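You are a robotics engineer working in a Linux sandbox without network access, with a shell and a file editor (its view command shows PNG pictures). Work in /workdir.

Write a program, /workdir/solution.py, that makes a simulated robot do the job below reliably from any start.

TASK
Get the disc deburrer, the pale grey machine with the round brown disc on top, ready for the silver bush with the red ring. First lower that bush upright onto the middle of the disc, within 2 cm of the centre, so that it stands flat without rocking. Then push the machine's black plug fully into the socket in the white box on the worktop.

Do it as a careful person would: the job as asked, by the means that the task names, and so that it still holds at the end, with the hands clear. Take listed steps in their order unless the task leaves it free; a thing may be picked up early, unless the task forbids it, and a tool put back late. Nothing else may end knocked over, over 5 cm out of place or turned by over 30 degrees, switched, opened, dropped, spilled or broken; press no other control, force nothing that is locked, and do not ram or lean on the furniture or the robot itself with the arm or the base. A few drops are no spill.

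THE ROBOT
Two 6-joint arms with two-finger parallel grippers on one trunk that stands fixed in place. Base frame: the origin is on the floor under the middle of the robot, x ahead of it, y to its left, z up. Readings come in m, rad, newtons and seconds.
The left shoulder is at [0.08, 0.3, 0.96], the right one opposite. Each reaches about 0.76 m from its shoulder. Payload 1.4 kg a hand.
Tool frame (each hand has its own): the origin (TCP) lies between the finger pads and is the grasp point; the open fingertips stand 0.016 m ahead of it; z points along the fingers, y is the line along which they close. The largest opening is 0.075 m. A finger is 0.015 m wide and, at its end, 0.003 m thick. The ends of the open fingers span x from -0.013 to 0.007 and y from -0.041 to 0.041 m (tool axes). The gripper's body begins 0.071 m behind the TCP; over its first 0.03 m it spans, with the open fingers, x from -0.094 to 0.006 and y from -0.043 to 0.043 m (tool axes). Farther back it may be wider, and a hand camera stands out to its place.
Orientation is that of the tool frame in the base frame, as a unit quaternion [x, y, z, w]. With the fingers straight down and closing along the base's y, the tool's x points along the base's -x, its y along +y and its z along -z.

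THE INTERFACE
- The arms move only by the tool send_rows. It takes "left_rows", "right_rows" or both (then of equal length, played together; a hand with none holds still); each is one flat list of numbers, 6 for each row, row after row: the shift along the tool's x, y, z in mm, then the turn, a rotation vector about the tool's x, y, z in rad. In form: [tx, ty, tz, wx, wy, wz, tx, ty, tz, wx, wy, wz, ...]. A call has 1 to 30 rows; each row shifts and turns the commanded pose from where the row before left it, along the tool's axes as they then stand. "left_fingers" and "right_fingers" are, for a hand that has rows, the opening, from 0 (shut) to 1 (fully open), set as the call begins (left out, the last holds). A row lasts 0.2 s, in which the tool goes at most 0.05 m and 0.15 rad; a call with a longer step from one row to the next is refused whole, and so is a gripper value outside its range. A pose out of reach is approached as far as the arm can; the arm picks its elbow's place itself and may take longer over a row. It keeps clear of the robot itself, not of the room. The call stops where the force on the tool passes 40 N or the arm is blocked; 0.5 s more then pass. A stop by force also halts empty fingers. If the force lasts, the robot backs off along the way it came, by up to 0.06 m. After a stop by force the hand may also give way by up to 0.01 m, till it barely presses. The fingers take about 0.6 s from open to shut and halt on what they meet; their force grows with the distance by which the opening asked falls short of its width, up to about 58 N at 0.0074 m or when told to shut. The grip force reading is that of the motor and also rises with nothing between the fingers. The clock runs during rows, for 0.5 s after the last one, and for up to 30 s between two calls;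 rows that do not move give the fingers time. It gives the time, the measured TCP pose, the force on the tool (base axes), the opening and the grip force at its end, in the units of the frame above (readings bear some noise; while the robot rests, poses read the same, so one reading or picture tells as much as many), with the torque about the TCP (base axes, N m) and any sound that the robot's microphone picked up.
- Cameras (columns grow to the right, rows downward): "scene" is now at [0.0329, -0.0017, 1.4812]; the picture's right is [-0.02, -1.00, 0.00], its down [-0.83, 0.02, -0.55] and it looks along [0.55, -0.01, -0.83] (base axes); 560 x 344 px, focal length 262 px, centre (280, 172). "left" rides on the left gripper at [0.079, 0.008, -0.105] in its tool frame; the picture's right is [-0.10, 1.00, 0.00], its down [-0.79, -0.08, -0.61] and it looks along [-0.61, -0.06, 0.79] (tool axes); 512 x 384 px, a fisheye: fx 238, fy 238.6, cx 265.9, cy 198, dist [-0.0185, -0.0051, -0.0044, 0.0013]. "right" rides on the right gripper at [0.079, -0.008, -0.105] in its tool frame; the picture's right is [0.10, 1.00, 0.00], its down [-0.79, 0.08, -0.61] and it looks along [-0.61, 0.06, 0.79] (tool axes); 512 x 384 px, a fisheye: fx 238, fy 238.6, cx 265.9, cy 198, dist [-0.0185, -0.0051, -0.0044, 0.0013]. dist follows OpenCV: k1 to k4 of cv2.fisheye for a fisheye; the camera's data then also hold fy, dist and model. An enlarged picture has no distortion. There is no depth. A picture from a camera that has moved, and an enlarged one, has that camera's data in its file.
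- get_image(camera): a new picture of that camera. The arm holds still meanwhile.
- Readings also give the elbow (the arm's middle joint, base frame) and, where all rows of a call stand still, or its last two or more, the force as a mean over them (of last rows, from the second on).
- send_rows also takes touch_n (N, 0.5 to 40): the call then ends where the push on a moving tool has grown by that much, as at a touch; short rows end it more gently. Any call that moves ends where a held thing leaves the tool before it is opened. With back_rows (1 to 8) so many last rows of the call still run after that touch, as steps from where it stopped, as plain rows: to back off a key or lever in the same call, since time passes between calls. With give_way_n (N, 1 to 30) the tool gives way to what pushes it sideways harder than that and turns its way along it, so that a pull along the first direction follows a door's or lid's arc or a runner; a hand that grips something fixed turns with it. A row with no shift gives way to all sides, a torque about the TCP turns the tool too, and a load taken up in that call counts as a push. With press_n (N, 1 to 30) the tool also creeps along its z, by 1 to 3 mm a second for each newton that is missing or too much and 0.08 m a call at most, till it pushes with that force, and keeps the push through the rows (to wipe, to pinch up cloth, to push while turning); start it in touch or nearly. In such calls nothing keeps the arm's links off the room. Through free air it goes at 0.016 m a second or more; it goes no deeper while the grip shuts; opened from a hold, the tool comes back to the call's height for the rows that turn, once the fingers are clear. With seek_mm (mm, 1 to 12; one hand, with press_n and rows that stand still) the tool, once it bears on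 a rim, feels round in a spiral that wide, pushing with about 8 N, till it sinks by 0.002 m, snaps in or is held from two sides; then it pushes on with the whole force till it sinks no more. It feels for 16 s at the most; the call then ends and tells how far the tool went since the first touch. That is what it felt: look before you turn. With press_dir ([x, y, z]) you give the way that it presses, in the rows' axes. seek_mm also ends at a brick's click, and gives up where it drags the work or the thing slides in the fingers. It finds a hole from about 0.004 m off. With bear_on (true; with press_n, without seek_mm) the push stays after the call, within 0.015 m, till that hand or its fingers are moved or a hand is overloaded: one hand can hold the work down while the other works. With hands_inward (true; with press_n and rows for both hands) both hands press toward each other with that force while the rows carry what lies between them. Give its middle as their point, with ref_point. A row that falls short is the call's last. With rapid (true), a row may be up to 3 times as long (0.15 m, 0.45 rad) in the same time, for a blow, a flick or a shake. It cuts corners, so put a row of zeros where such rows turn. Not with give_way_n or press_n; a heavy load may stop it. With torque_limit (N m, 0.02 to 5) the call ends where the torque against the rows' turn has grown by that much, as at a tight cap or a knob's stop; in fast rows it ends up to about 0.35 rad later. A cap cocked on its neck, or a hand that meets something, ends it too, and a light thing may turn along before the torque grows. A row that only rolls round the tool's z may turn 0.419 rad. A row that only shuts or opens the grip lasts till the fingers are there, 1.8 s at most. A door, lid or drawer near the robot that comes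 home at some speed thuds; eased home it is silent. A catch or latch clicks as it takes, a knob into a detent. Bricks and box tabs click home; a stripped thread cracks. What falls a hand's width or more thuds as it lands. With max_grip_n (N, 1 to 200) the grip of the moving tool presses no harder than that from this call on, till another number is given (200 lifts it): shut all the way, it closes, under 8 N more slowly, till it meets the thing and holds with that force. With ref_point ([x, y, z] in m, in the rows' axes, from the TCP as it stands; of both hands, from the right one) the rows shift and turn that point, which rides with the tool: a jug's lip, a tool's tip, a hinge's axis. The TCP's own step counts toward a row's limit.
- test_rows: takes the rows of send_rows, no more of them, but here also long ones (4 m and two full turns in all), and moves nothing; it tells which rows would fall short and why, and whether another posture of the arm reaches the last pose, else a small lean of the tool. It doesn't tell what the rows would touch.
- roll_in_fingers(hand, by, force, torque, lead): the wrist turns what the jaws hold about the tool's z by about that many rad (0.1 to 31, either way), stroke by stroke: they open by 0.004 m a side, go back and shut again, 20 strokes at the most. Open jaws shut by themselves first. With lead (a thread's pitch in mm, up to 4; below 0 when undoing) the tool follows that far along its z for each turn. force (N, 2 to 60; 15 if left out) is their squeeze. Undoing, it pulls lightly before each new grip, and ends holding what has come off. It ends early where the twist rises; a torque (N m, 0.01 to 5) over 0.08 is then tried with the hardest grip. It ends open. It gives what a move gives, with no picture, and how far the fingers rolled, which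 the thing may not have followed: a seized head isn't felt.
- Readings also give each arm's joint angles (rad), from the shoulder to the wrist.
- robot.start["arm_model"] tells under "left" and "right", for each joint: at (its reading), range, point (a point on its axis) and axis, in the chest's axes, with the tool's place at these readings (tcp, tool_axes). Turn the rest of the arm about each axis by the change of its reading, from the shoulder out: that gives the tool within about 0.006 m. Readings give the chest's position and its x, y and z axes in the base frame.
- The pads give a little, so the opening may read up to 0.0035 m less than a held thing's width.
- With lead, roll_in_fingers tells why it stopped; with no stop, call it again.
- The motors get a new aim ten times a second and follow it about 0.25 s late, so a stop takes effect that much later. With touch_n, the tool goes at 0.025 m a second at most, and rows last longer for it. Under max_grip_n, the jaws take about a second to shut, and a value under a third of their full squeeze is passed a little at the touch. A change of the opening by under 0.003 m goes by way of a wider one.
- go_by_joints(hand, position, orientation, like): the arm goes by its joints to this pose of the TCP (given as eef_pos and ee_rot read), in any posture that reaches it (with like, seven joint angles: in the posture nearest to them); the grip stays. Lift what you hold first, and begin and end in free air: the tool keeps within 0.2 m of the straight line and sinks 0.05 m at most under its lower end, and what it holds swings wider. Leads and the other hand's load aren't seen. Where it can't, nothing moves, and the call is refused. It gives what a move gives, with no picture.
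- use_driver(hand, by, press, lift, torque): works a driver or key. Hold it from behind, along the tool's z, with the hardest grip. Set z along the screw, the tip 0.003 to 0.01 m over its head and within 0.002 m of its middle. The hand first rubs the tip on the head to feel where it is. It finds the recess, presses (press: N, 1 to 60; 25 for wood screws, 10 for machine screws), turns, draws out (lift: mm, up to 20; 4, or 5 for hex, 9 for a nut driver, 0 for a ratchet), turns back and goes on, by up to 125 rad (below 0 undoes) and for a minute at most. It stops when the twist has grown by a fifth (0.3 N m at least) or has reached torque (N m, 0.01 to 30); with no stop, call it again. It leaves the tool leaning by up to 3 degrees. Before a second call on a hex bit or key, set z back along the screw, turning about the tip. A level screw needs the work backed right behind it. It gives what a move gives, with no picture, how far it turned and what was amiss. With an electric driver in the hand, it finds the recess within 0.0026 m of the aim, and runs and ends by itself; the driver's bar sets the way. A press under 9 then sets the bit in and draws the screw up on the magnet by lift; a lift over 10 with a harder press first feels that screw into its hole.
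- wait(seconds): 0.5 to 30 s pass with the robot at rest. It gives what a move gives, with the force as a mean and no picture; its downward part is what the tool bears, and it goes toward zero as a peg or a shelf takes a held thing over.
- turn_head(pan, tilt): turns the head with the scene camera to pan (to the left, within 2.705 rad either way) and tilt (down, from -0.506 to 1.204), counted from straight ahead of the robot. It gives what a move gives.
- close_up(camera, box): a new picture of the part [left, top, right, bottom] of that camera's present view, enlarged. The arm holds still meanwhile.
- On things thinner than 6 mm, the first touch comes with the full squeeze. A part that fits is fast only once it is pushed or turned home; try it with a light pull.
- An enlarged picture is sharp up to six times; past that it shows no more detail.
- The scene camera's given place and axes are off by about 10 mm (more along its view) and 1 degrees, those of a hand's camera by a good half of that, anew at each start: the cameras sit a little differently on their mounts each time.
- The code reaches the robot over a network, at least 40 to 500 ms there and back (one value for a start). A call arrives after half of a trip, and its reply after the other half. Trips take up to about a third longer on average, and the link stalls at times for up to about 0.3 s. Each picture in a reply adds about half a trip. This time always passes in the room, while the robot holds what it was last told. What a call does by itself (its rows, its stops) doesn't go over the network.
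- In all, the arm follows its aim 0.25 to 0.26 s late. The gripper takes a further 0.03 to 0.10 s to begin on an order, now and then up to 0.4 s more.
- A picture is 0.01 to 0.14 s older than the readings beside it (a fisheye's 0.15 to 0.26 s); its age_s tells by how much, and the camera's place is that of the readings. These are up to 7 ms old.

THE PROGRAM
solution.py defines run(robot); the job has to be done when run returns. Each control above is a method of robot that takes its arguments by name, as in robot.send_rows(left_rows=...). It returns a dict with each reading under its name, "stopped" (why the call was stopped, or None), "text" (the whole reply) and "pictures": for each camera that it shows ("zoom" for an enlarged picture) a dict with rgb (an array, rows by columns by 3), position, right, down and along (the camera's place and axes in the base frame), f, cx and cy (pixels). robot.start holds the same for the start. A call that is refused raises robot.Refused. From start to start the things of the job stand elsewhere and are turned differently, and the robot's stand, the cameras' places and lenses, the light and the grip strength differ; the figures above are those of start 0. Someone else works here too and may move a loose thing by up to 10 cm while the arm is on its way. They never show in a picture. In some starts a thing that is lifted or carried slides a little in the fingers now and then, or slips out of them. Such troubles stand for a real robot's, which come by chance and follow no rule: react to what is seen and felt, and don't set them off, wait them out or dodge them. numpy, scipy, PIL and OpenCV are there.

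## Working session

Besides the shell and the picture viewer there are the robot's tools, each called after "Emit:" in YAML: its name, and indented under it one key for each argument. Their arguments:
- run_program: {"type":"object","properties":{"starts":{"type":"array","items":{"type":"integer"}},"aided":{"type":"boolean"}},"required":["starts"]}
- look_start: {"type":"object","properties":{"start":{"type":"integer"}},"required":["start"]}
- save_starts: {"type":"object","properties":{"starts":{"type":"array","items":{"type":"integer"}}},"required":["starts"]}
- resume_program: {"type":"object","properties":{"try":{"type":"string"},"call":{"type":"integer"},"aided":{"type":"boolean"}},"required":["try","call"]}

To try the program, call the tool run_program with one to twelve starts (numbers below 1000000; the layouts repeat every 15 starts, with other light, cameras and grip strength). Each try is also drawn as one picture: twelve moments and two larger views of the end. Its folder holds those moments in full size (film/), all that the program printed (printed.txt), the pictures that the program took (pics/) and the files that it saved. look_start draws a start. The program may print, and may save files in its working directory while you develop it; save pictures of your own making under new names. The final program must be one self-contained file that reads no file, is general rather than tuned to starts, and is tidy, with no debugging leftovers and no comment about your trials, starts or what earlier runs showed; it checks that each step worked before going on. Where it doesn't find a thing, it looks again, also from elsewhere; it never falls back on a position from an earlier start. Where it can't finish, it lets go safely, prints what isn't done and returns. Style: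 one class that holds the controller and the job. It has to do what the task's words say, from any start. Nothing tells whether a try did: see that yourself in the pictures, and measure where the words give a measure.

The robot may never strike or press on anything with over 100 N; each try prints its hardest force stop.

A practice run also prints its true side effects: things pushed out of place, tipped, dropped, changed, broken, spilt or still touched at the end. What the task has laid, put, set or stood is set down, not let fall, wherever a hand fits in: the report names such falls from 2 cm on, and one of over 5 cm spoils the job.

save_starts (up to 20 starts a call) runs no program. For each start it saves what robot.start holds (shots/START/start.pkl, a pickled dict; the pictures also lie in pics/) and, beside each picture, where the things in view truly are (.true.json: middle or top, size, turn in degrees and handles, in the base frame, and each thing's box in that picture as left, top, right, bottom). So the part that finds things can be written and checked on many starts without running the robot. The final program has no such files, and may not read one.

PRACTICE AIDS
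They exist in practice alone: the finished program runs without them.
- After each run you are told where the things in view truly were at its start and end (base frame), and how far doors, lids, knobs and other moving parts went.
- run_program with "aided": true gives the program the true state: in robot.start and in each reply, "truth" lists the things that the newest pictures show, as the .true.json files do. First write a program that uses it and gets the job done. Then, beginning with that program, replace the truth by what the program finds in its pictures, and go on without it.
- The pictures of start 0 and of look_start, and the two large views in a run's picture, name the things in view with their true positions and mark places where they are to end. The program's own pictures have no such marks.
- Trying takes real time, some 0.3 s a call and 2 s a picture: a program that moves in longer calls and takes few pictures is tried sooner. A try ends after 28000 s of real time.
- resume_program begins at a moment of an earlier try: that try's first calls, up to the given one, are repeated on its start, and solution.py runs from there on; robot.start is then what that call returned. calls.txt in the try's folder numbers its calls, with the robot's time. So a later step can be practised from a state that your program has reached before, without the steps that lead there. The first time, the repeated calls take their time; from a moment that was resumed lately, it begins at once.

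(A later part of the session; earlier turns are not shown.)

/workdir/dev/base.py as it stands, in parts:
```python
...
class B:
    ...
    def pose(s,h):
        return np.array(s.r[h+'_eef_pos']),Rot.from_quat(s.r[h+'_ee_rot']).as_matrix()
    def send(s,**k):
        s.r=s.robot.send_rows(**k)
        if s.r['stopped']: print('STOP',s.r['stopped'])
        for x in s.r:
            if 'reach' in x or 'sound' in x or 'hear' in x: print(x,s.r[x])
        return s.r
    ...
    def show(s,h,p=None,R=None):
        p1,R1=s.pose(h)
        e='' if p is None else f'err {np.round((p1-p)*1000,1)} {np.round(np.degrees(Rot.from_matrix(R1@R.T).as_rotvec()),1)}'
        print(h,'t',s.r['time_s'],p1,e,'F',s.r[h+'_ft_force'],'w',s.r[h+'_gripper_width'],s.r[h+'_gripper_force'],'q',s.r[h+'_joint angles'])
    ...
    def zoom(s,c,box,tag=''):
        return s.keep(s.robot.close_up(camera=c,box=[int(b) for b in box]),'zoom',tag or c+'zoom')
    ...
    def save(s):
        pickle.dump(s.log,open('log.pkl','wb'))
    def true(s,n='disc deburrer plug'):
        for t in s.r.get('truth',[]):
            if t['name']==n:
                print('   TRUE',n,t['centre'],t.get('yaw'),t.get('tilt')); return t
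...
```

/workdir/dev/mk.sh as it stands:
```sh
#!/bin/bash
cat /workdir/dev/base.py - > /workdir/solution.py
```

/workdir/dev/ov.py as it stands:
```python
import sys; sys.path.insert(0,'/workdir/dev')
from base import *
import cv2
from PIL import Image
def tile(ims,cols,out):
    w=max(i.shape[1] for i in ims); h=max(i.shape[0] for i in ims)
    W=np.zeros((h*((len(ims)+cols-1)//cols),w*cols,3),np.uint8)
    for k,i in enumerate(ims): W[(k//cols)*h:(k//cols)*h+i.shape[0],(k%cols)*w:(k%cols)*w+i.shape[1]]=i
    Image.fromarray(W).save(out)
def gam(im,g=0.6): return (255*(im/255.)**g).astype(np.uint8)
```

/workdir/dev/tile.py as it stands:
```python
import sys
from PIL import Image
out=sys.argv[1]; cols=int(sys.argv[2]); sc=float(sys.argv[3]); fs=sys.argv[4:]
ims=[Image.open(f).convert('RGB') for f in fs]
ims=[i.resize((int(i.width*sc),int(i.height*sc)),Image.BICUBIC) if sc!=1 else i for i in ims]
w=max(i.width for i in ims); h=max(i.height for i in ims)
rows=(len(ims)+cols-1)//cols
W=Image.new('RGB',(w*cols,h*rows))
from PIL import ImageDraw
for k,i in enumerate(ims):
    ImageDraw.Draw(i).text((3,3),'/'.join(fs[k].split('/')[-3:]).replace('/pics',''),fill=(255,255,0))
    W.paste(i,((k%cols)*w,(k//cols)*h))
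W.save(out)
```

Emit:
run_program:
  starts: [4]
  aided: true

```text
start 4: the program ran to its end; ended at 34 s after 27 calls; force stops 0; side effects: deburrer plug is still touched; picture: runs/008_start4/film.png
truly, at the start (base frame, m): red-ringed short bush middle [0.515, 0.197, 0.899], turned 65.0 degrees; abrasive disc middle [0.597, 0.05, 0.961], turned to 0.0 degrees (shut 0.0, open 360.0); disc deburrer plug middle [0.646, -0.088, 0.891], turned 89.0 degrees; socket middle [0.557, -0.097, 0.898], turned 90.0 degrees; reject bin middle [0.64, 0.31, 0.915], turned 90.0 degrees; suction head middle [0.595, -0.48, 0.89], turned 90.0 degrees; vent button middle [0.595, -0.48, 0.922], slid to -0.0 (shut 0.0, open 0.003); disc deburrer cord middle [0.66, -0.081, 0.886]; black nest plate middle [0.499, -0.687, 0.8], turned 90.0 degrees
truly, at the end (base frame, m): red-ringed short bush middle [0.515, 0.197, 0.899], turned 65.0 degrees; abrasive disc middle [0.597, 0.05, 0.961], turned to 0.0 degrees (shut 0.0, open 360.0); disc deburrer plug middle [0.558, -0.096, 0.943], turned 89.0 degrees; socket middle [0.557, -0.097, 0.898], turned 90.0 degrees; disc deburrer cord middle [0.618, -0.079, 0.914]; reject bin middle [0.64, 0.31, 0.915], turned 90.0 degrees; finished part carrier middle [0.8, -0.06, 0.876], turned 90.0 degrees; machined bush middle [0.868, -0.027, 0.902], turned 90.0 degrees; square cover plate middle [0.876, -0.26, 0.871], turned 86.0 degrees; suction head middle [0.595, -0.48, 0.89], turned 90.0 degrees; parts scale middle [0.87, 0.14, 0.879], turned 90.0 degrees; square cover plate middle [0.878, -0.365, 0.871], turned 91.0 degrees
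truly, parts that move: abrasive disc turns from 0 (shut) to 360 (open) degrees: 0 at the start, 0 to 0 on the way, 0 at the end; vent button slides from 0 (shut) to 3 (open) mm: -0 at the start, -0 to -0 on the way, -0 at the end
3.0] w 0.06 0.0 q [0.468, 0.318, 0.0, 1.391, 0.747, 1.871, 0.349]
right t 7.2 [ 0.6103 -0.0853  0.9769] err [4.3 2.7 6.9] [ 0.1 -1.4 -0.8] F [-12.9, -6.4, -4.5] w 0.06 0.0 q [0.431, 0.862, 0.0, 0.74, 0.833, 1.869, 0.337]
right t 8.4 [ 0.63   -0.0888  0.9365] err [-1.  -0.8  1.5] [ 0.   0.2 -0.1] F [-15.4, -6.2, -3.7] w 0.06 0.1 q [0.405, 0.981, 0.0, 0.672, 0.801, 1.834, 0.311]
   TRUE disc deburrer plug [0.646, -0.088, 0.891] 89.0 3
right t 10.4 [ 0.6445 -0.0914  0.9235] err [ 2.5 -3.4 15.5] [ 0.3 -1.4 -0.2] F [-6.9, -3.3, 3.3] w 0.0598 0.1 q [0.393, 1.019, 0.0, 0.663, 0.74, 1.836, 0.3]
right t 11.6 [ 0.6456 -0.0908  0.9222] err [ 3.6 -2.8 14.2] [ 0.3 -1.5 -0. ] F [-9.8, -5.5, 5.0] w 0.0598 0.0 q [0.393, 1.025, 0.0, 0.66, 0.737, 1.834, 0.295]
   TRUE disc deburrer plug [0.646, -0.088, 0.891] 89.0 3
right t 13.7 [ 0.6506 -0.0862  0.9126]  F [0.7, -0.2, 3.7] w 0.0354 49.6 q [0.398, 1.061, 0.0, 0.634, 0.721, 1.841, 0.298]
   TRUE disc deburrer plug [0.649, -0.087, 0.891] 87.0 0
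right t 15.4 [ 0.6521 -0.083   0.9195] err [ 1.5  3.2 -3.1] [ 0.4 -0.6  0.2] F [-5.4, -2.9, 2.4] w 0.0354 49.6 q [0.398, 1.194, 0.0, 0.332, 0.911, 1.829, 0.302]
   TRUE disc deburrer plug [0.644, -0.086, 0.892] 87.0 3
right t 17.0 [ 0.6494 -0.0856  0.9131] err [-1.2  0.6  0.5] [-0.   0.4  0.1] F [-0.9, -0.6, 4.7] w 0.0354 49.6 q [0.396, 1.173, 0.0, 0.393, 0.89, 1.827, 0.302]
right t 18.8 [ 0.642  -0.0929  0.9008]  F [-0.1, -1.7, 2.9] w 0.0604 0.1 q [0.389, 1.176, 0.0, 0.408, 0.922, 1.827, 0.3]
   TRUE disc deburrer plug [0.646, -0.086, 0.891] 83.0 1
   TRUE disc deburrer plug [0.646, -0.086, 0.891] 83.0 0
right t 27.0 [ 0.6422 -0.0873  0.8993]  F [-5.7, -2.3, 0.0] w 0.0355 50.2 q [0.396, 1.192, 0.0, 0.387, 0.925, 1.82, 0.302]
   TRUE disc deburrer plug [0.647, -0.088, 0.892] 89.0 2
right hand out of reach, approached as far as the arm can row 3 (row 3: the arm is stretched; short by 0.01 m and 0.0 rad)
right t 28.8 [ 0.6341 -0.0904  0.8891] err [-16.5  -4.2 -73.5] [-1.8  6.   0.4] F [1.7, 0.4, -2.4] w 0.0355 50.0 q [0.396, 1.274, 0.0, 0.239, 1.044, 1.819, 0.302]
   TRUE disc deburrer plug [0.644, -0.088, 0.892] 89.0 1
right t 32.1 [ 0.5553 -0.0953  0.9488] err [ 2.3  1.7 -6.2] [ 0.5 -0.5  0.6] F [8.6, 3.9, -4.5] w 0.0355 49.6 q [0.454, 0.578, 0.0, 1.325, 0.548, 1.859, 0.346]
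right t 33.3 [ 0.5509 -0.0954  0.9513] err [-2.1  1.6 -3.7] [0.3 0.4 0.1] F [7.3, 2.5, -4.7] w 0.0355 50.1 q [0.457, 0.572, 0.0, 1.314, 0.579, 1.862, 0.354]
   TRUE disc deburrer plug [0.558, -0.096, 0.943] 89.0 4
```

```bash
cd /workdir; R=runs/008_start4/pics; python3 dev/tile.py dev/t.png 4 0.8 $(ls $R/*zoom.png | sed -n '1,4p;6p;8,10p')
```

```text
(no output)
```

View /workdir/dev/t.png

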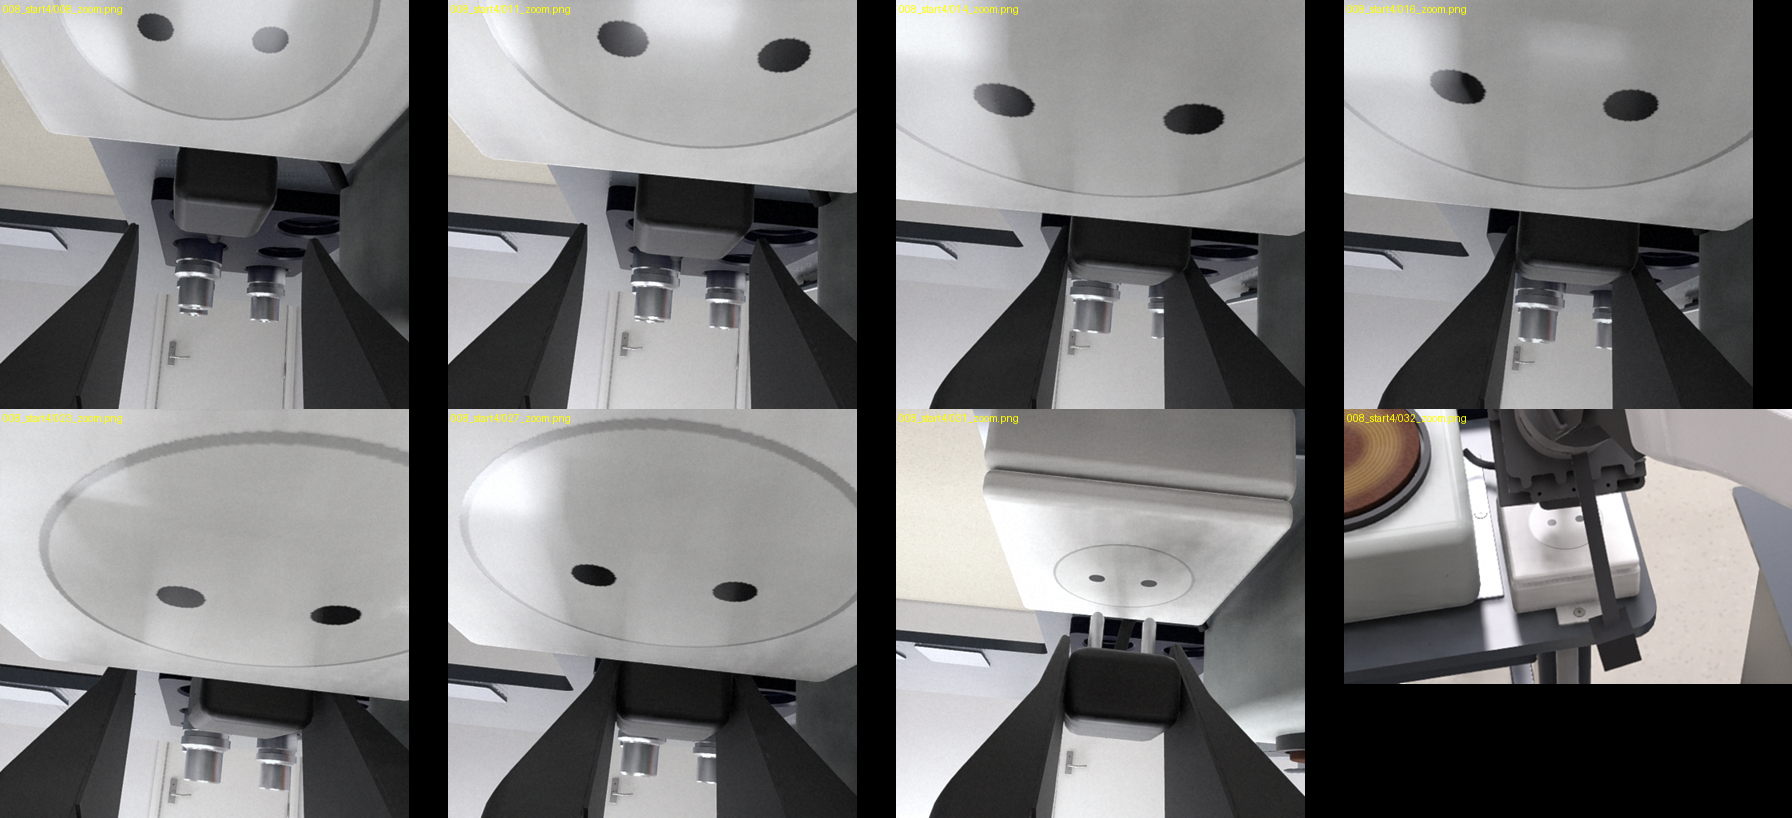

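```bash
cd /workdir; tail -4 runs/008_start4/calls.txt; dev/mk.sh <<'EOF'
def run(robot):
    b=B(robot); h='right'
    b.r=robot.wait(seconds=0.5)
    def look(tag):
        b.zoom(h,[196,90,336,230],tag); b.true()
    def down(d,n,**k):
        R=b.pose(h)[1]
        b.send(right_rows=[float(x) for x in list(R.T@np.array(d)/n)+[0,0,0]]*n,**k); b.show(h)
    look('a')
    down([-1,-1,-8],2); look('b')
    down([0,0,-6],2); look('c')
    R=b.pose(h)[1]
    b.send(right_rows=[0]*6*5,press_n=15,seek_mm=5,press_dir=[float(x) for x in R.T@[0,0,-1]]); b.show(h); print(b.r['text']); look('d')
    b.save()
EOF
```

```text
24 32.1 s send_rows
25 33.3 s send_rows
26 33.6 s close_up
27 34.0 s close_up
```

Emit:
resume_program:
  try: "runs/008_start4"
  call: 26
  aided: true

```text
start 4: the program ran to its end; ended at 59 s after 8 calls; force stops 0; side effects: deburrer plug is still touched; picture: runs/009_start4/film.png
truly, at the start (base frame, m): red-ringed short bush middle [0.515, 0.197, 0.899], turned 65.0 degrees; abrasive disc middle [0.597, 0.05, 0.961], turned to 0.0 degrees (shut 0.0, open 360.0); disc deburrer plug middle [0.646, -0.088, 0.891], turned 89.0 degrees; socket middle [0.557, -0.097, 0.898], turned 90.0 degrees; reject bin middle [0.64, 0.31, 0.915], turned 90.0 degrees; suction head middle [0.595, -0.48, 0.89], turned 90.0 degrees; vent button middle [0.595, -0.48, 0.922], slid to -0.0 (shut 0.0, open 0.003); disc deburrer cord middle [0.66, -0.081, 0.886]; black nest plate middle [0.499, -0.687, 0.8], turned 90.0 degrees
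truly, at the end (base frame, m): red-ringed short bush middle [0.515, 0.197, 0.899], turned 65.0 degrees; abrasive disc middle [0.597, 0.05, 0.961], turned to 0.0 degrees (shut 0.0, open 360.0); disc deburrer plug middle [0.568, -0.098, 0.93], turned 86.0 degrees; socket middle [0.557, -0.097, 0.898], turned 90.0 degrees; disc deburrer cord middle [0.622, -0.082, 0.91]; reject bin middle [0.64, 0.31, 0.915], turned 90.0 degrees; machined bush middle [0.8, -0.092, 0.902], turned 90.0 degrees; finished part carrier middle [0.8, -0.06, 0.876], turned 90.0 degrees; machined bush middle [0.868, -0.092, 0.902], turned 90.0 degrees; machined bush middle [0.868, -0.027, 0.902], turned 90.0 degrees; square cover plate middle [0.876, -0.26, 0.871], turned 86.0 degrees; vent button middle [0.595, -0.48, 0.922], slid to -0.0 (shut 0.0, open 0.003); suction head middle [0.595, -0.48, 0.89], turned 90.0 degrees; parts scale middle [0.87, 0.14, 0.879], turned 90.0 degrees; square cover plate middle [0.878, -0.365, 0.871], turned 91.0 degrees
truly, parts that move: abrasive disc turns from 0 (shut) to 360 (open) degrees: 0 at the start, 0 to 0 on the way, 0 at the end; vent button slides from 0 (shut) to 3 (open) mm: -0 at the start, -0 to -0 on the way, -0 at the end
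   TRUE disc deburrer plug [0.558, -0.096, 0.943] 89.0 4
right t 36.5 [ 0.5516 -0.0954  0.9496]  F [7.4, 3.5, -1.7] w 0.0355 50.3 q [0.457, 0.572, 0.0, 1.325, 0.565, 1.862, 0.354]
   TRUE disc deburrer plug [0.558, -0.096, 0.941] 89.0 5
right t 38.1 [ 0.5519 -0.0962  0.9458]  F [3.6, 1.5, -1.1] w 0.0355 50.6 q [0.456, 0.571, 0.0, 1.346, 0.543, 1.864, 0.354]
   TRUE disc deburrer plug [0.559, -0.096, 0.938] 89.0 5
right t 58.6 [ 0.5577 -0.0946  0.9324]  F [-4.6, -4.3, 6.8] w 0.0355 49.9 q [0.48, 0.483, 0.0, 1.655, 0.12, 1.955, 0.363]
time_s: 58.6
left_eef_pos: [0.3976, 0.2976, 0.8857]
left_ee_rot: [0.004, 1.0, -0.004, 0.002]
left_ft_force: [0.5, -0.8, 0.5]
left_mean force: [0.01, -0.07, -0.05]
left_wrist_torque: [0.01, 0.03, 0.01]
left_gripper_width: 0.075
left_gripper_force: 0.0
left_joint angles: [0.003, 0.464, 0.0, 1.627, 1.047, 1.564, -0.005]
left_elbow: [0.198, 0.2991, 1.196]
right_eef_pos: [0.5577, -0.0946, 0.9324]
right_ee_rot: [0.029, 0.891, 0.015, 0.453]
right_ft_force: [-4.6, -4.3, 6.8]
right_mean force: [2.34, 0.99, 5.74]
right_wrist_torque: [-0.13, -0.08, 0.02]
right_gripper_width: 0.0355
right_gripper_force: 49.9
right_joint angles: [0.48, 0.483, 0.0, 1.655, 0.12, 1.955, 0.363]
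right_elbow: [0.1871, -0.2341, 1.194]
right joints allow a turn about the tool's z of: [1.571, -2.443]
the right tool went since the first touch: [-0.0062, -0.0022, -0.0015]
chest position: [-0.0001, 0.0001, 0.9601]
chest axes: [[1.0, 0.0, 0.0001], [0.0, 1.0, 0.0], [-0.0001, 0.0, 1.0]]
head pan, tilt: [-0.173, 0.78]
   TRUE disc deburrer plug [0.568, -0.098, 0.93] 86.0 18
```

```bash
cd /workdir; cat > dev/base.py <<'EOF'
import numpy as np, pickle
from scipy.spatial.transform import Rotation as Rot
np.set_printoptions(precision=4,suppress=True,linewidth=160)
def rot(axis,a):
    return Rot.from_rotvec(np.array(axis,float)*a).as_matrix()
def toolR(az,lean,roll=0):
    return rot([0,0,1],np.radians(az))@rot([0,1,0],-np.radians(lean))@np.diag([-1.,1,-1])@rot([0,0,1],np.radians(roll))
def proj(p, X):
    d=np.array(X)-p['position']
    return p['cx']+p['f']*(d@p['right'])/(d@p['along']), p['cy']+p['f']*(d@p['down'])/(d@p['along'])
def rodr(k,a):
    K=np.array([[0,-k[2],k[1]],[k[2],0,-k[0]],[-k[1],k[0],0]])
    return np.eye(3)+np.sin(a)*K+(1-np.cos(a))*K@K
IDX=[0,1,3,4,5,6]
class Arm:
    def __init__(s,m,chest):
        s.idx=IDX
        s.at=np.array(m['at'])[s.idx]; s.rng=np.array(m['range'])[s.idx]
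        s.pt=np.array(m['point'])[s.idx]+chest; s.ax=np.array(m['axis'])[s.idx]
        s.ax/=np.linalg.norm(s.ax,axis=1)[:,None]
        s.tcp=np.array(m['tcp'])+chest; s.R0=np.array(m['tool_axes']).T
        u,_,v=np.linalg.svd(s.R0); s.R0=u@v
    def fk(s,q):
        R=np.eye(3); t=np.zeros(3); P=[];A=[]
        for i in range(6):
            P.append(R@s.pt[i]+t); A.append(R@s.ax[i])
            Ri=rodr(s.ax[i],q[i]-s.at[i])
            t=t+R@(s.pt[i]-Ri@s.pt[i]); R=R@Ri
        return R@s.tcp+t,R@s.R0,np.array(P),np.array(A)
    def jac(s,q):
        p0,R0,P,A=s.fk(q); return np.vstack([np.cross(A,p0-P).T,A.T])
    def ik(s,p,R,q=None,it=60):
        q=s.at.copy() if q is None else q.copy()
        lo=s.rng[:,0].copy(); hi=s.rng[:,1]; lo[2]=0.26
        for k in range(it):
            p0,R0,P,A=s.fk(q)
            e=np.r_[p-p0,0.2*Rot.from_matrix(R@R0.T).as_rotvec()]
            if np.linalg.norm(e)<1e-6: break
            J=np.vstack([np.cross(A,p0-P).T,0.2*A.T])
            d=np.linalg.solve(J.T@J+2e-5*np.eye(6),J.T@e)
            d*=min(1,0.4/np.abs(d).max())
            q=np.clip(q+d,lo,hi)
        return q,np.linalg.norm(e)
class B:
    def __init__(s,robot,st=None):
        s.robot=robot; s.r=robot.start; s.log=[]; s.mv=[]; s.scene=robot.start['pictures'].get('scene')
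        s.T={t['name']:t for t in robot.start.get('truth',[])}
        s.cmd={h:s.pose(h) for h in['left','right']}
        s.arm={h:Arm(s.r['arm_model'][h],np.array(s.r['chest position'])) for h in['left','right']}
        s.model=s.r['arm_model']; s.quiet=False
    def pose(s,h):
        return np.array(s.r[h+'_eef_pos']),Rot.from_quat(s.r[h+'_ee_rot']).as_matrix()
    def q(s,h): return np.array(s.r[h+'_joint angles'])[IDX]
    def send(s,h,rows,f=None,**k):
        if f is not None: k[h+'_fingers']=f
        s.r=s.robot.send_rows(**{h+'_rows':[float(x) for x in rows]},**k)
        p,R=s.cmd[h]
        for r in np.reshape(rows,(-1,6)):
            p=p+R@r[:3]/1000; R=R@Rot.from_rotvec(r[3:]).as_matrix()
        s.cmd[h]=(p,R)
        if s.r['stopped']: print('STOP',s.r['stopped']); s.cmd[h]=s.pose(h)
        for x in s.r:
            if 'reach' in x or 'sound' in x or 'hear' in x: print(x,s.r[x])
        s.mv.append(dict(h=h,cmd=s.cmd[h],r={k:v for k,v in s.r.items() if k not in('pictures','text')}))
        return s.r
    def rows(s,p0,R0,p1,R1,v=0.03,w=0.1):
        rv=Rot.from_matrix(R0.T@R1).as_rotvec()
        n=max(1,int(np.ceil(max(np.linalg.norm(p1-p0)/v,np.linalg.norm(rv)/w))))
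        out=[];R=R0
        for i in range(n):
            out+=list(R.T@(p1-p0)/n*1000)+list(rv/n); R=R@Rot.from_rotvec(rv/n).as_matrix()
        return [float(x) for x in out]
    def go(s,h,p,R,v=0.03,w=0.1,still=0,**k):
        p=np.array(p,float)
        rows=s.rows(*s.cmd[h],p,R,v,w)+[0]*6*still
        for i in range(0,len(rows),180):
            s.send(h,rows[i:i+180],**k)
        s.show(h,p,R)
    def show(s,h,p=None,R=None):
        if s.quiet: return
        p1,R1=s.pose(h)
        e='' if p is None else f'err {np.round((p1-p)*1000,1)} {np.round(np.degrees(Rot.from_matrix(R1@R.T).as_rotvec()),1)}'
        print(h[0],s.r['time_s'],p1,e,'F',s.r[h+'_ft_force'],'w',s.r[h+'_gripper_width'])
    def keep(s,r,c,tag):
        s.r={**s.r,**r}; p=dict(r['pictures'][c]); p['tag']=tag; p['r']={k:v for k,v in s.r.items() if k not in('pictures','text')}; s.log.append(p); return p
    def img(s,c,tag=''):
        p=s.keep(s.robot.get_image(camera=c),c,tag or c)
        if c=='scene': s.scene=p
        return p
    def zoom(s,c,box,tag=''):
        return s.keep(s.robot.close_up(camera=c,box=[int(b) for b in box]),'zoom',tag or c+'zoom')
    def zs(s,X,w=45,tag=''):
        u,v=proj(s.scene,X); return s.zoom('scene',[u-w,v-w*0.614,u+w,v+w*0.614],tag)
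    def head(s,X):
        s.r=s.robot.turn_head(pan=float(np.arctan2(X[1],X[0])),tilt=0.78); s.img('scene')
    def save(s):
        pickle.dump(s.log,open('log.pkl','wb')); pickle.dump((s.model,s.mv),open('mv.pkl','wb'))
    def true(s,n='disc deburrer plug'):
        for t in s.r.get('truth',[]):
            if t['name']==n:
                print('   TRUE',t['centre'],t.get('yaw'),t.get('tilt')); return t
    def grip(s,h,f,n=4,**k):
        s.send(h,[0]*6*n,f,**k); s.show(h)
EOF
dev/mk.sh <<'EOF'
def run(robot):
    b=B(robot); T=b.T
    S=np.array(T['socket']['centre'])
    h='right'; A=b.arm[h]
    b.go(h,[0.42,-0.3,0.98],toolR(0,15))
    b.go(h,[0.5,S[1]-0.03,1.02],toolR(0,35),f=0.5)
    p0=np.array([S[0],S[1]-0.02,0.99]);R0=toolR(0,35)
    b.go(h,p0,R0)
    q0,_=A.ik(p0,R0)
    b.quiet=True
    amp=np.array([0.012,0.016,0.02,0.03,0.03,0.03])
    for k in range(48):
        t=k+1
        tri=np.array([(2/np.pi)*np.arcsin(np.sin(2*np.pi*t/P)) for P in(24,32,24,24,32,24)])*[1,1,-1,1,-1,1]
        p,R,_,_=A.fk(q0+amp*tri)
        b.go(h,p,R,still=2)
    for p,az,l in[([S[0]-0.02,S[1],0.96],0,30),([S[0]+0.04,S[1],0.97],0,45),([S[0]+0.03,S[1]-0.02,0.99],30,45),([S[0]+0.02,S[1]-0.03,0.98],60,45),([S[0]+0.02,S[1]-0.01,1.02],-30,45)]:
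        b.go(h,p,toolR(az,l),still=2)
        b.zoom(h,[146,10,386,250])
    b.save()
EOF
```

```text
(no output)
```

Emit:
run_program:
  starts: [4]
  aided: true

```text
start 4: the program ran to its end; ended at 85 s after 61 calls; force stops 0; side effects: none; picture: runs/010_start4/film.png
truly, at the start (base frame, m): red-ringed short bush middle [0.515, 0.197, 0.899], turned 65.0 degrees; abrasive disc middle [0.597, 0.05, 0.961], turned to 0.0 degrees (shut 0.0, open 360.0); disc deburrer plug middle [0.646, -0.088, 0.891], turned 89.0 degrees; socket middle [0.557, -0.097, 0.898], turned 90.0 degrees; reject bin middle [0.64, 0.31, 0.915], turned 90.0 degrees; suction head middle [0.595, -0.48, 0.89], turned 90.0 degrees; vent button middle [0.595, -0.48, 0.922], slid to -0.0 (shut 0.0, open 0.003); disc deburrer cord middle [0.66, -0.081, 0.886]; black nest plate middle [0.499, -0.687, 0.8], turned 90.0 degrees
truly, at the end (base frame, m): red-ringed short bush middle [0.515, 0.197, 0.899], turned 65.0 degrees; abrasive disc middle [0.597, 0.05, 0.961], turned to 0.0 degrees (shut 0.0, open 360.0); disc deburrer plug middle [0.646, -0.088, 0.891], turned 89.0 degrees; socket middle [0.557, -0.097, 0.898], turned 90.0 degrees; disc deburrer cord middle [0.66, -0.081, 0.886]; reject bin middle [0.64, 0.31, 0.915], turned 90.0 degrees; machined bush middle [0.8, -0.092, 0.902], turned 90.0 degrees; finished part carrier middle [0.8, -0.06, 0.876], turned 90.0 degrees; machined bush middle [0.868, -0.092, 0.902], turned 90.0 degrees; machined bush middle [0.868, -0.027, 0.902], turned 90.0 degrees; square cover plate middle [0.876, -0.26, 0.871], turned 86.0 degrees; vent button middle [0.595, -0.48, 0.922], slid to -0.0 (shut 0.0, open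 0.003); suction head middle [0.595, -0.48, 0.89], turned 90.0 degrees; parts scale middle [0.87, 0.14, 0.879], turned 90.0 degrees; square cover plate middle [0.878, -0.365, 0.871], turned 91.0 degrees
truly, parts that move: abrasive disc turns from 0 (shut) to 360 (open) degrees: 0 at the start, 0 to 0 on the way, 0 at the end; vent button slides from 0 (shut) to 3 (open) mm: -0 at the start, -0 to -0 on the way, -0 at the end
r 1.5 [ 0.42   -0.2993  0.9748] err [ 0.   0.7 -5.2] [ 0.4  0.7 -0.1] F [2.6, 0.5, -1.1] w 0.075
r 3.6 [ 0.4994 -0.1292  1.0224] err [-0.6 -2.2  2.4] [0.1 0.1 0.1] F [-8.1, -4.5, -4.7] w 0.038
r 5.0 [ 0.5563 -0.1168  0.9944] err [-0.7  0.2  4.4] [ 0.1 -0.6 -0.4] F [-9.9, -4.6, -5.5] w 0.038
```

```bash
cd /workdir; python3 -c "import matplotlib; print(matplotlib.__version__)"; cat > dev/ident.py <<'EOF'
import sys; sys.path.insert(0,'/workdir/dev')
from base import *
m,mv=pickle.load(open(sys.argv[1]+'/mv.pkl','rb'))
A=Arm(m['right'],np.array([0,0,0.96]))
rows=[]
for k,x in enumerate(mv):
    r=x['r']; q=np.array(r['right_joint angles'])[IDX]
    p=np.array(r['right_eef_pos']);R=Rot.from_quat(r['right_ee_rot']).as_matrix()
    qm,_=A.ik(p,R,q)
    qc,_=A.ik(*x['cmd'],q)
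    F=r.get('right_mean force',r['right_ft_force'])
    tau=-A.jac(q).T@np.r_[F,r['right_wrist_torque']]
    rows.append(np.r_[qc,q,tau,qm])
rows=np.array(rows)
np.save('/tmp/rows.npy',rows)
D=rows[3:51]
for j in range(6):
    e=D[:,j]-D[:,6+j]
    c=np.polyfit(e,D[:,12+j],1)
    print(j,'K,b',c,'res',np.std(np.polyval(c,e)-D[:,12+j]),'e range',e.min(),e.max(),'qm-q',np.std(D[:,18+j]-D[:,6+j]))
for j in range(6):
    print(j,'cmd',np.round((D[:36,j]-rows[2,j])*1000).astype(int).tolist())
    print(j,'q  ',np.round((D[:36,6+j]-rows[2,j])*1000).astype(int).tolist())
print(np.round((rows[-5:,:6]-rows[-5:,6:12])*1000)); print(rows[-5:,12:18])
EOF
python3 dev/ident.py runs/010_start4
```

```text
0 K,b [61.8089 -0.0418] res 0.19162397653885144 e range -0.005907537593451695 0.0060942095768035665 qm-q 0.0007917068806562074
1 K,b [27.3876 -0.2993] res 0.8305984525782207 e range -0.014233647828681417 0.015770469668524578 qm-q 0.001304336135565209
2 K,b [49.7263 -0.2115] res 1.2299541691163973 e range -0.015604924216821803 0.008107329850462475 qm-q 0.0026775872934447376
3 K,b [ 0.4677 -0.2752] res 1.0115180182867993 e range -0.011591951021622027 0.01245109293578528 qm-q 0.0019652794051247596
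4 K,b [ 6.7266 -0.0048] res 0.0758101929444362 e range -0.00934894512345652 0.011904318076307208 qm-q 0.0012221301962669726
5 K,b [8.0413 0.0204] res 0.08297963892007507 e range -0.011016256323368445 0.010985202893011359 qm-q 0.0011468275849140887
0 cmd [2, 4, 6, 8, 10, 12, 10, 8, 6, 4, 2, 0, -2, -4, -6, -8, -10, -12, -10, -8, -6, -4, -2, 0, 2, 4, 6, 8, 10, 12, 10, 8, 6, 4, 2, 0]
0 q   [4, 2, 4, 5, 7, 9, 5, 5, 5, 4, 4, 2, -2, -3, -5, -7, -7, -9, -9, -7, -7, -5, -5, -3, -3, -2, 2, 4, 7, 7, 7, 5, 5, 4, 4, 2]
1 cmd [2, 4, 6, 8, 10, 12, 14, 16, 14, 12, 10, 8, 6, 4, 2, 0, -2, -4, -6, -8, -10, -12, -14, -16, -14, -12, -10, -8, -6, -4, -2, 0, 2, 4, 6, 8]
1 q   [-10, -10, -2, -2, -2, 0, 0, 0, 2, 4, 4, 4, 4, 2, 2, 2, 2, 2, 2, 2, 0, 0, 0, -3, -3, -3, -5, -5, -5, -5, -5, -3, -3, -3, -3, -2]
2 cmd [-3, -7, -10, -13, -17, -20, -17, -13, -10, -7, -3, 0, 3, 7, 10, 13, 17, 20, 17, 13, 10, 7, 3, 0, -3, -7, -10, -13, -17, -20, -17, -13, -10, -7, -3, 0]
2 q   [3, 3, -12, -12, -12, -14, -14, -9, -7, -9, -9, -7, -5, 19, 10, 10, 14, 17, 17, 16, 12, 12, 12, 10, 9, 5, 2, 2, -10, -12, -12, -12, -12, -10, -10, -5]
3 cmd [5, 10, 15, 20, 25, 30, 25, 20, 15, 10, 5, 0, -5, -10, -15, -20, -25, -30, -25, -20, -15, -10, -5, 0, 5, 10, 15, 20, 25, 30, 25, 20, 15, 10, 5, 0]
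3 q   [-3, -1, 15, 17, 20, 27, 22, 17, 17, 17, 11, 6, 6, -17, -13, -20, -22, -25, -25, -20, -18, -18, -15, -11, -1, 1, 6, 8, 24, 25, 25, 24, 24, 17, 17, 6]
4 cmd [-4, -8, -11, -15, -19, -23, -26, -30, -26, -23, -19, -15, -11, -8, -4, 0, 4, 8, 11, 15, 19, 23, 26, 30, 26, 23, 19, 15, 11, 7, 4, 0, -4, -8, -11, -15]
4 q   [5, -3, -10, -10, -16, -16, -26, -26, -26, -26, -22, -21, -21, -19, -12, -12, 2, 2, 2, 9, 11, 11, 19, 21, 19, 21, 19, 19, 19, 11, 5, 4, 5, -2, -2, -10]
5 cmd [5, 10, 15, 20, 25, 30, 25, 20, 15, 10, 5, 0, -5, -10, -15, -20, -25, -30, -25, -20, -15, -10, -5, 0, 5, 10, 15, 20, 25, 30, 25, 20, 15, 10, 5, 0]
5 q   [7, 9, 9, 10, 14, 28, 26, 26, 21, 16, 16, 3, -2, -5, -9, -14, -16, -19, -19, -19, -18, -18, -9, -9, -2, 2, 5, 17, 21, 26, 26, 26, 23, 16, 14, 2]
[[  3.  14.   5.   7.   1.   8.]
 [ -1.   7.   4.  -4.   9.  -8.]
 [ -4. -17.  -6.   7.  -9.  -8.]
 [ -4.  12. -12.  12. -10. -11.]
 [ 12. 145. -54. 206.  38.  59.]]
[[ 0.0867  0.2578 -0.3651 -0.57   -0.0608  0.0677]
 [-0.4643  1.2121  1.4479  0.9144  0.1973 -0.1027]
 [-0.031  -1.1032 -0.3976  0.1298 -0.0557  0.0048]
 [-1.0328 -1.3132 -2.5425 -2.08    0.2574 -0.3577]
 [ 0.6171 -0.4911 -0.8142 -1.0416 -0.0928  0.1794]]Traceback (most recent call last):
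  File "<string>", line 1, in <module>
    import matplotlib; print(matplotlib.__version__)
    ^^^^^^^^^^^^^^^^^
ModuleNotFoundError: No module named 'matplotlib'
```

```bash
cd /workdir; cat >> dev/base.py <<'EOF'
    def fine(s,h,p,R,n=3,tol=0.0015,**k):
        p=np.array(p,float); qt=s.quiet; s.quiet=True
        s.go(h,p,R,**k)
        for i in range(n):
            p1,R1=s.pose(h)
            if np.linalg.norm(p1-p)<tol: break
            pc,Rc=s.cmd[h]
            s.go(h,pc+(p-p1),R@R1.T@Rc)
        s.quiet=qt; s.show(h,p,R)
EOF
dev/mk.sh <<'EOF'
def run(robot):
    b=B(robot); T=b.T
    S=np.array(T['socket']['centre']); P=np.array(T['disc deburrer plug']['centre'])
    az=(T['disc deburrer plug']['yaw']+180)%180-90
    b.head(S); b.zs((S+P)/2)
    h='right'
    def look(tag):
        b.zoom(h,[176,60,356,240],tag); return b.true()
    lean=35
    R=toolR(az,lean); u=rot([0,0,1],np.radians(az))[:,0]
    b.go(h,[0.38,-0.3,0.98],toolR(0,15))
    b.go(h,[0.46,S[1]-0.03,1.02],R,f=0.75)
    G=np.r_[P[:2],0.908]-0.004*u
    b.fine(h,G-0.02*u+[0,0,0.04],R); look('pre')
    b.fine(h,G,R,v=0.01,n=1); look('at')
    b.grip(h,0); look('grip')
    b.fine(h,G+[0,0,0.055]-0.01*u,R,v=0.01,n=1); look('lift')
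    R=toolR(0,lean)
    b.fine(h,[S[0]+0.03,S[1],0.965],R,v=0.01); look('half'); b.zs(S+[0.04,0.03,0.02],45)
    b.fine(h,[S[0]-0.004,S[1],0.96],R,v=0.01); look('over'); b.zs(S+[0.04,0.03,0.02],45)
    b.save()
EOF
```

```text
(no output)
```

Emit:
run_program:
  starts: [14]
  aided: true

```text
start 14: the program ran to its end; ended at 25 s after 29 calls; force stops 1, the hardest at 40 N; side effects: deburrer plug is still touched; deburrer cord is still touched; picture: runs/011_start14/film.png
truly, at the start (base frame, m): red-ringed short bush middle [0.5, 0.163, 0.899], turned 71.0 degrees; abrasive disc middle [0.547, 0.0, 0.961], turned to 0.0 degrees (shut 0.0, open 360.0); disc deburrer plug middle [0.594, -0.179, 0.891], turned -77.0 degrees; socket middle [0.507, -0.147, 0.898], turned 90.0 degrees; disc deburrer cord middle [0.583, -0.143, 0.89]; suction head middle [0.545, -0.53, 0.89], turned 90.0 degrees; vent button middle [0.545, -0.53, 0.922], slid to -0.0 (shut 0.0, open 0.003); reject bin middle [0.59, 0.26, 0.915], turned 90.0 degrees; machined bush middle [0.75, -0.142, 0.902], turned 90.0 degrees; finished part carrier middle [0.75, -0.11, 0.876], turned 90.0 degrees; square cover plate middle [0.826, -0.31, 0.871], turned 86.0 degrees; square cover plate middle [0.828, -0.415, 0.871], turned 91.0 degrees; black nest plate middle [0.449, -0.737, 0.8], turned 90.0 degrees; machined bush middle [0.818, -0.142, 0.902], turned 90.0 degrees
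truly, at the end (base frame, m): red-ringed short bush middle [0.5, 0.163, 0.899], turned 71.0 degrees; abrasive disc middle [0.547, 0.0, 0.961], turned to 0.0 degrees (shut 0.0, open 360.0); disc deburrer plug middle [0.585, -0.12, 0.935], turned -93.0 degrees; socket middle [0.507, -0.147, 0.898], turned 90.0 degrees; disc deburrer cord middle [0.563, -0.118, 0.92]; machined bush middle [0.75, -0.142, 0.902], turned 90.0 degrees; finished part carrier middle [0.75, -0.11, 0.876], turned 90.0 degrees; reject bin middle [0.59, 0.26, 0.915], turned 90.0 degrees; machined bush middle [0.818, -0.077, 0.902], turned 90.0 degrees; square cover plate middle [0.826, -0.31, 0.871], turned 86.0 degrees; parts scale middle [0.82, 0.09, 0.879], turned 90.0 degrees; suction head middle [0.545, -0.53, 0.89], turned 90.0 degrees; square cover plate middle [0.828, -0.415, 0.871], turned 91.0 degrees
truly, parts that move: abrasive disc turns from 0 (shut) to 360 (open) degrees: 0 at the start, 0 to 0 on the way, 0 at the end; vent button slides from 0 (shut) to 3 (open) mm: -0 at the start, -0 to -0 on the way, -0 at the end
r 3.0 [ 0.3813 -0.3016  0.9788] err [ 1.3 -1.6 -1.2] [-0.2  0.1 -0. ] F [-2.4, 0.1, -0.8] w 0.0749
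r 4.7 [ 0.4564 -0.1785  1.0207] err [-3.6 -1.5  0.7] [ 0.2  0.2 -0. ] F [-3.8, -2.1, -2.8] w 0.0562
r 7.8 [ 0.5718 -0.1844  0.9479] err [ 1.2 -0.  -0.1] [-0.1 -0.2 -0. ] F [-6.0, -1.4, -1.4] w 0.0562
   TRUE [0.594, -0.179, 0.891] -77.0 7
r 10.3 [ 0.5944 -0.1793  0.9143] err [4.3 0.6 6.3] [ 0.4 -1.3 -0.1] F [-4.2, -0.9, 2.0] w 0.0565
   TRUE [0.635, -0.188, 0.891] -98.0 0
r 12.3 [ 0.5913 -0.1664  0.9103]  F [-4.7, 1.4, 0.3] w 0.0104
   TRUE [0.629, -0.14, 0.889] -79.0 64
r 15.4 [ 0.5776 -0.1629  0.9516] err [ -2.8  19.2 -11.4] [2.7 1.5 2.3] F [-3.0, 6.3, -11.2] w 0.0101
   TRUE [0.614, -0.135, 0.924] -91.0 65
r 19.9 [ 0.5424 -0.1379  0.959 ] err [ 5.4  9.1 -6. ] [ 1.6 -0.7  0.4] F [12.1, 7.8, -14.8] w 0.0097
   TRUE [0.588, -0.123, 0.932] -100.0 62
STOP stopped in row 2 (right hand): the force on the tool passed its limit at 40 N (the readings are from after the stop); the commanded pose is now the measured one
r 24.9 [ 0.5381 -0.1255  0.9557] err [35.1 21.5 -4.3] [ 5.6 -6.4 -0.2] F [3.3, 0.3, -4.4] w 0.0097
   TRUE [0.585, -0.12, 0.935] -93.0 64
```

```bash
cd /workdir; R=runs/011_start14/pics; python3 dev/tile.py dev/t.png 4 0.8 $(ls $R/*zoom.png | sed -n '1,8p')
```

```text
(no output)
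```

View /workdir/dev/t.png

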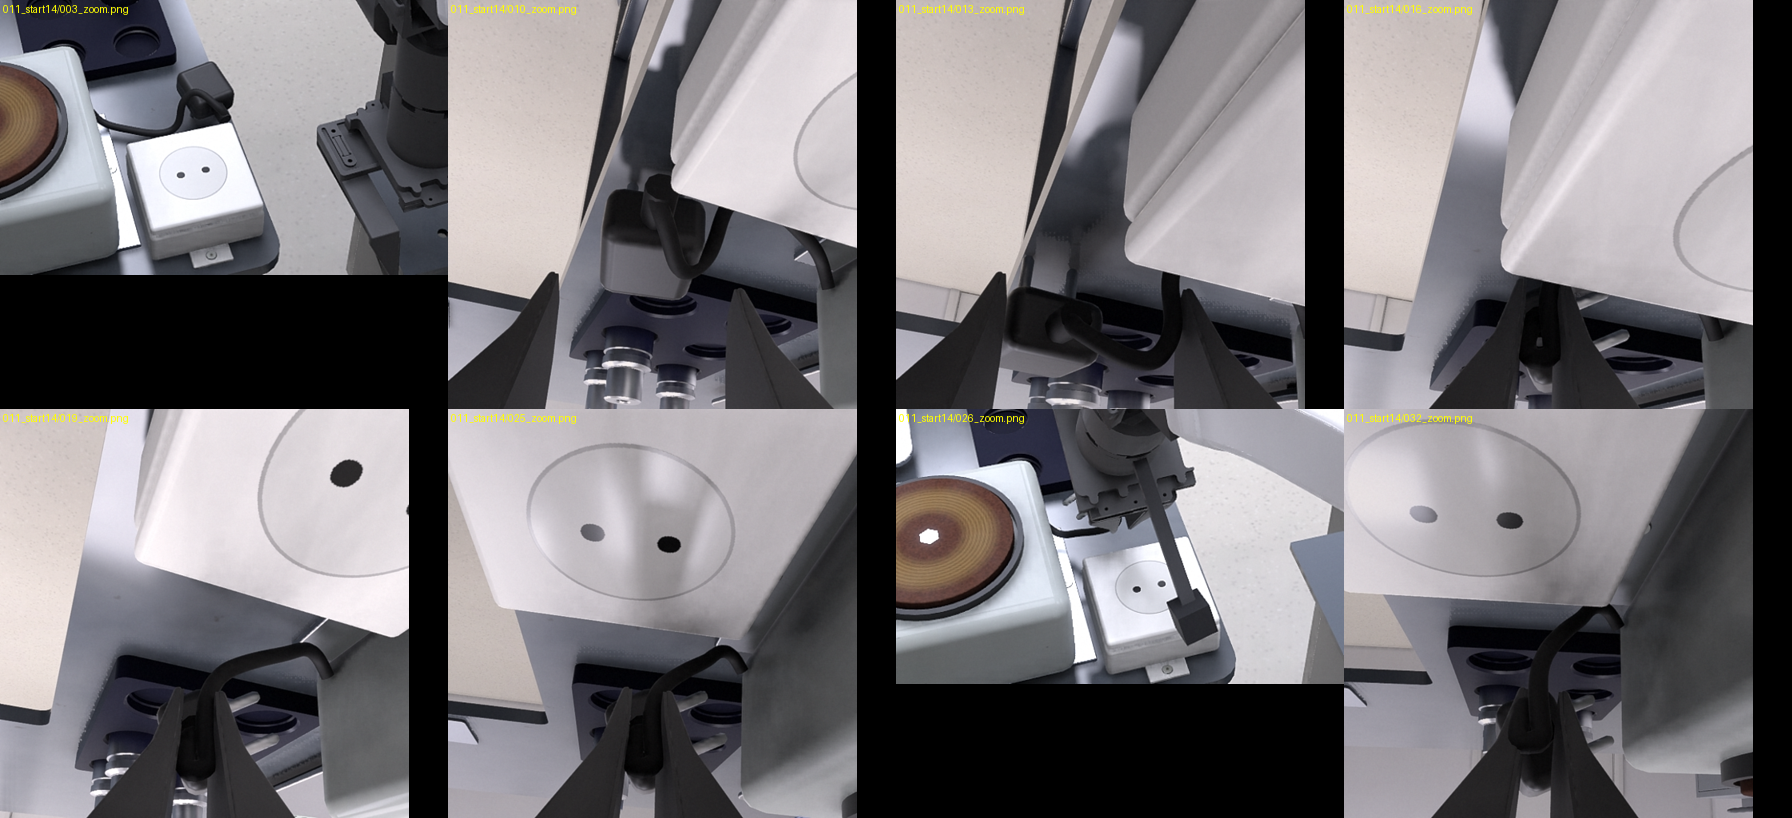

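```bash
cd /workdir; python3 - <<'EOF'
import sys; sys.path.insert(0,'dev')
from ov import *
o=pickle.load(open('runs/004_start6/out.pkl','rb'))
a=o['red-ringed short bush']['rgb'][60:280,190:370]
o=pickle.load(open('runs/004_start11/out.pkl','rb'))
b=o['red-ringed short bush']['rgb'][60:280,190:370]
o=pickle.load(open('runs/004_start10/out.pkl','rb'))
c=gam(o['disc deburrer plug']['rgb'][0:220,60:240])
tile([cv2.resize(x,None,fx=3,fy=3,interpolation=cv2.INTER_CUBIC) for x in(a,b,c)],3,'dev/t.png')
EOF
```

```text
(no output)
```

View /workdir/dev/t.png

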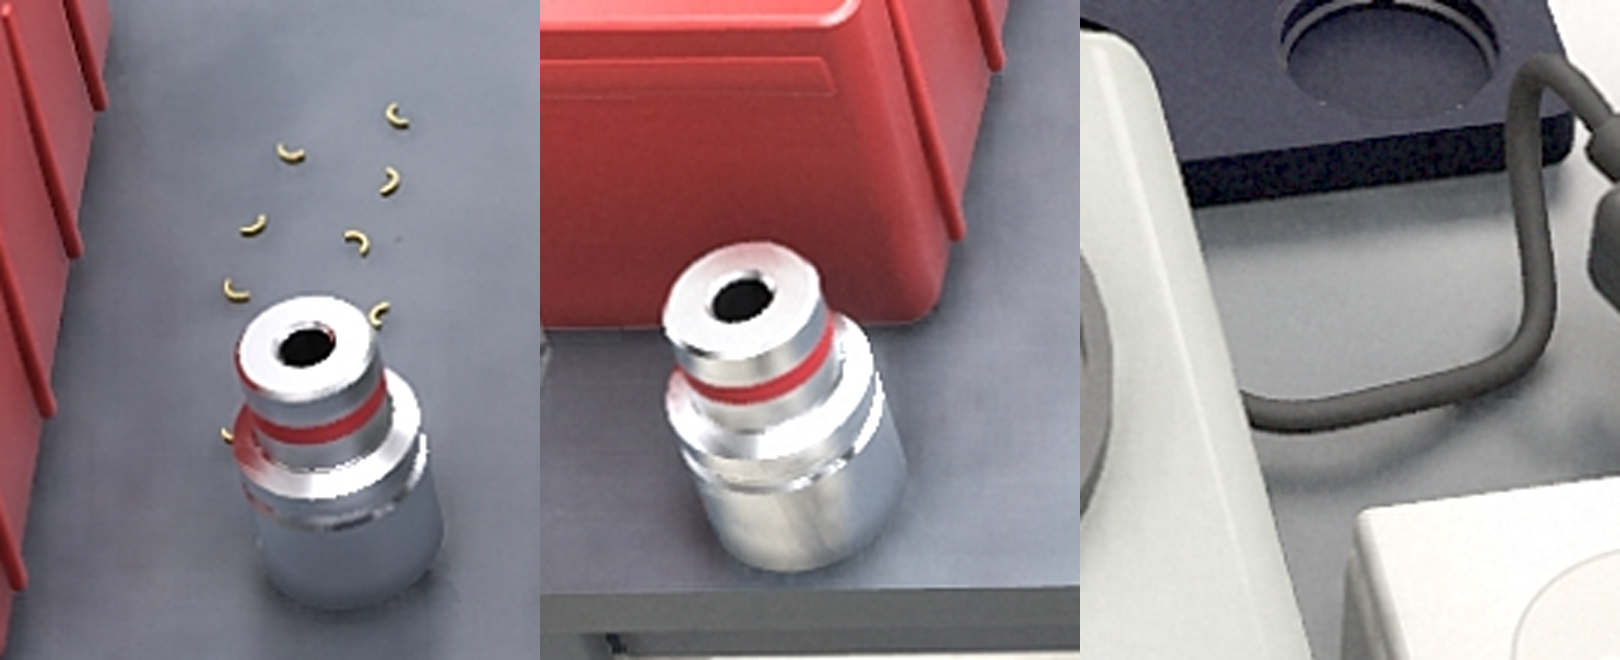

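```bash
cd /workdir; python3 - <<'EOF'
import sys; sys.path.insert(0,'dev')
from ov import *
ims=[]
for i in range(12):
    d=pickle.load(open(f'shots/{i}/start.pkl','rb'))
    im=cv2.resize(gam(d['pictures']['left']['rgb'][150:310,110:430]),None,fx=1.3,fy=1.3)
    for u in(205,330): cv2.line(im,(int((u-110)*1.3),0),(int((u-110)*1.3),60),(255,0,0))
    cv2.line(im,(0,int(25*1.3)),(420,int(25*1.3)),(255,0,0))
    ims.append(im)
tile(ims,4,'dev/t.png')
EOF
```

```text
(no output)
```

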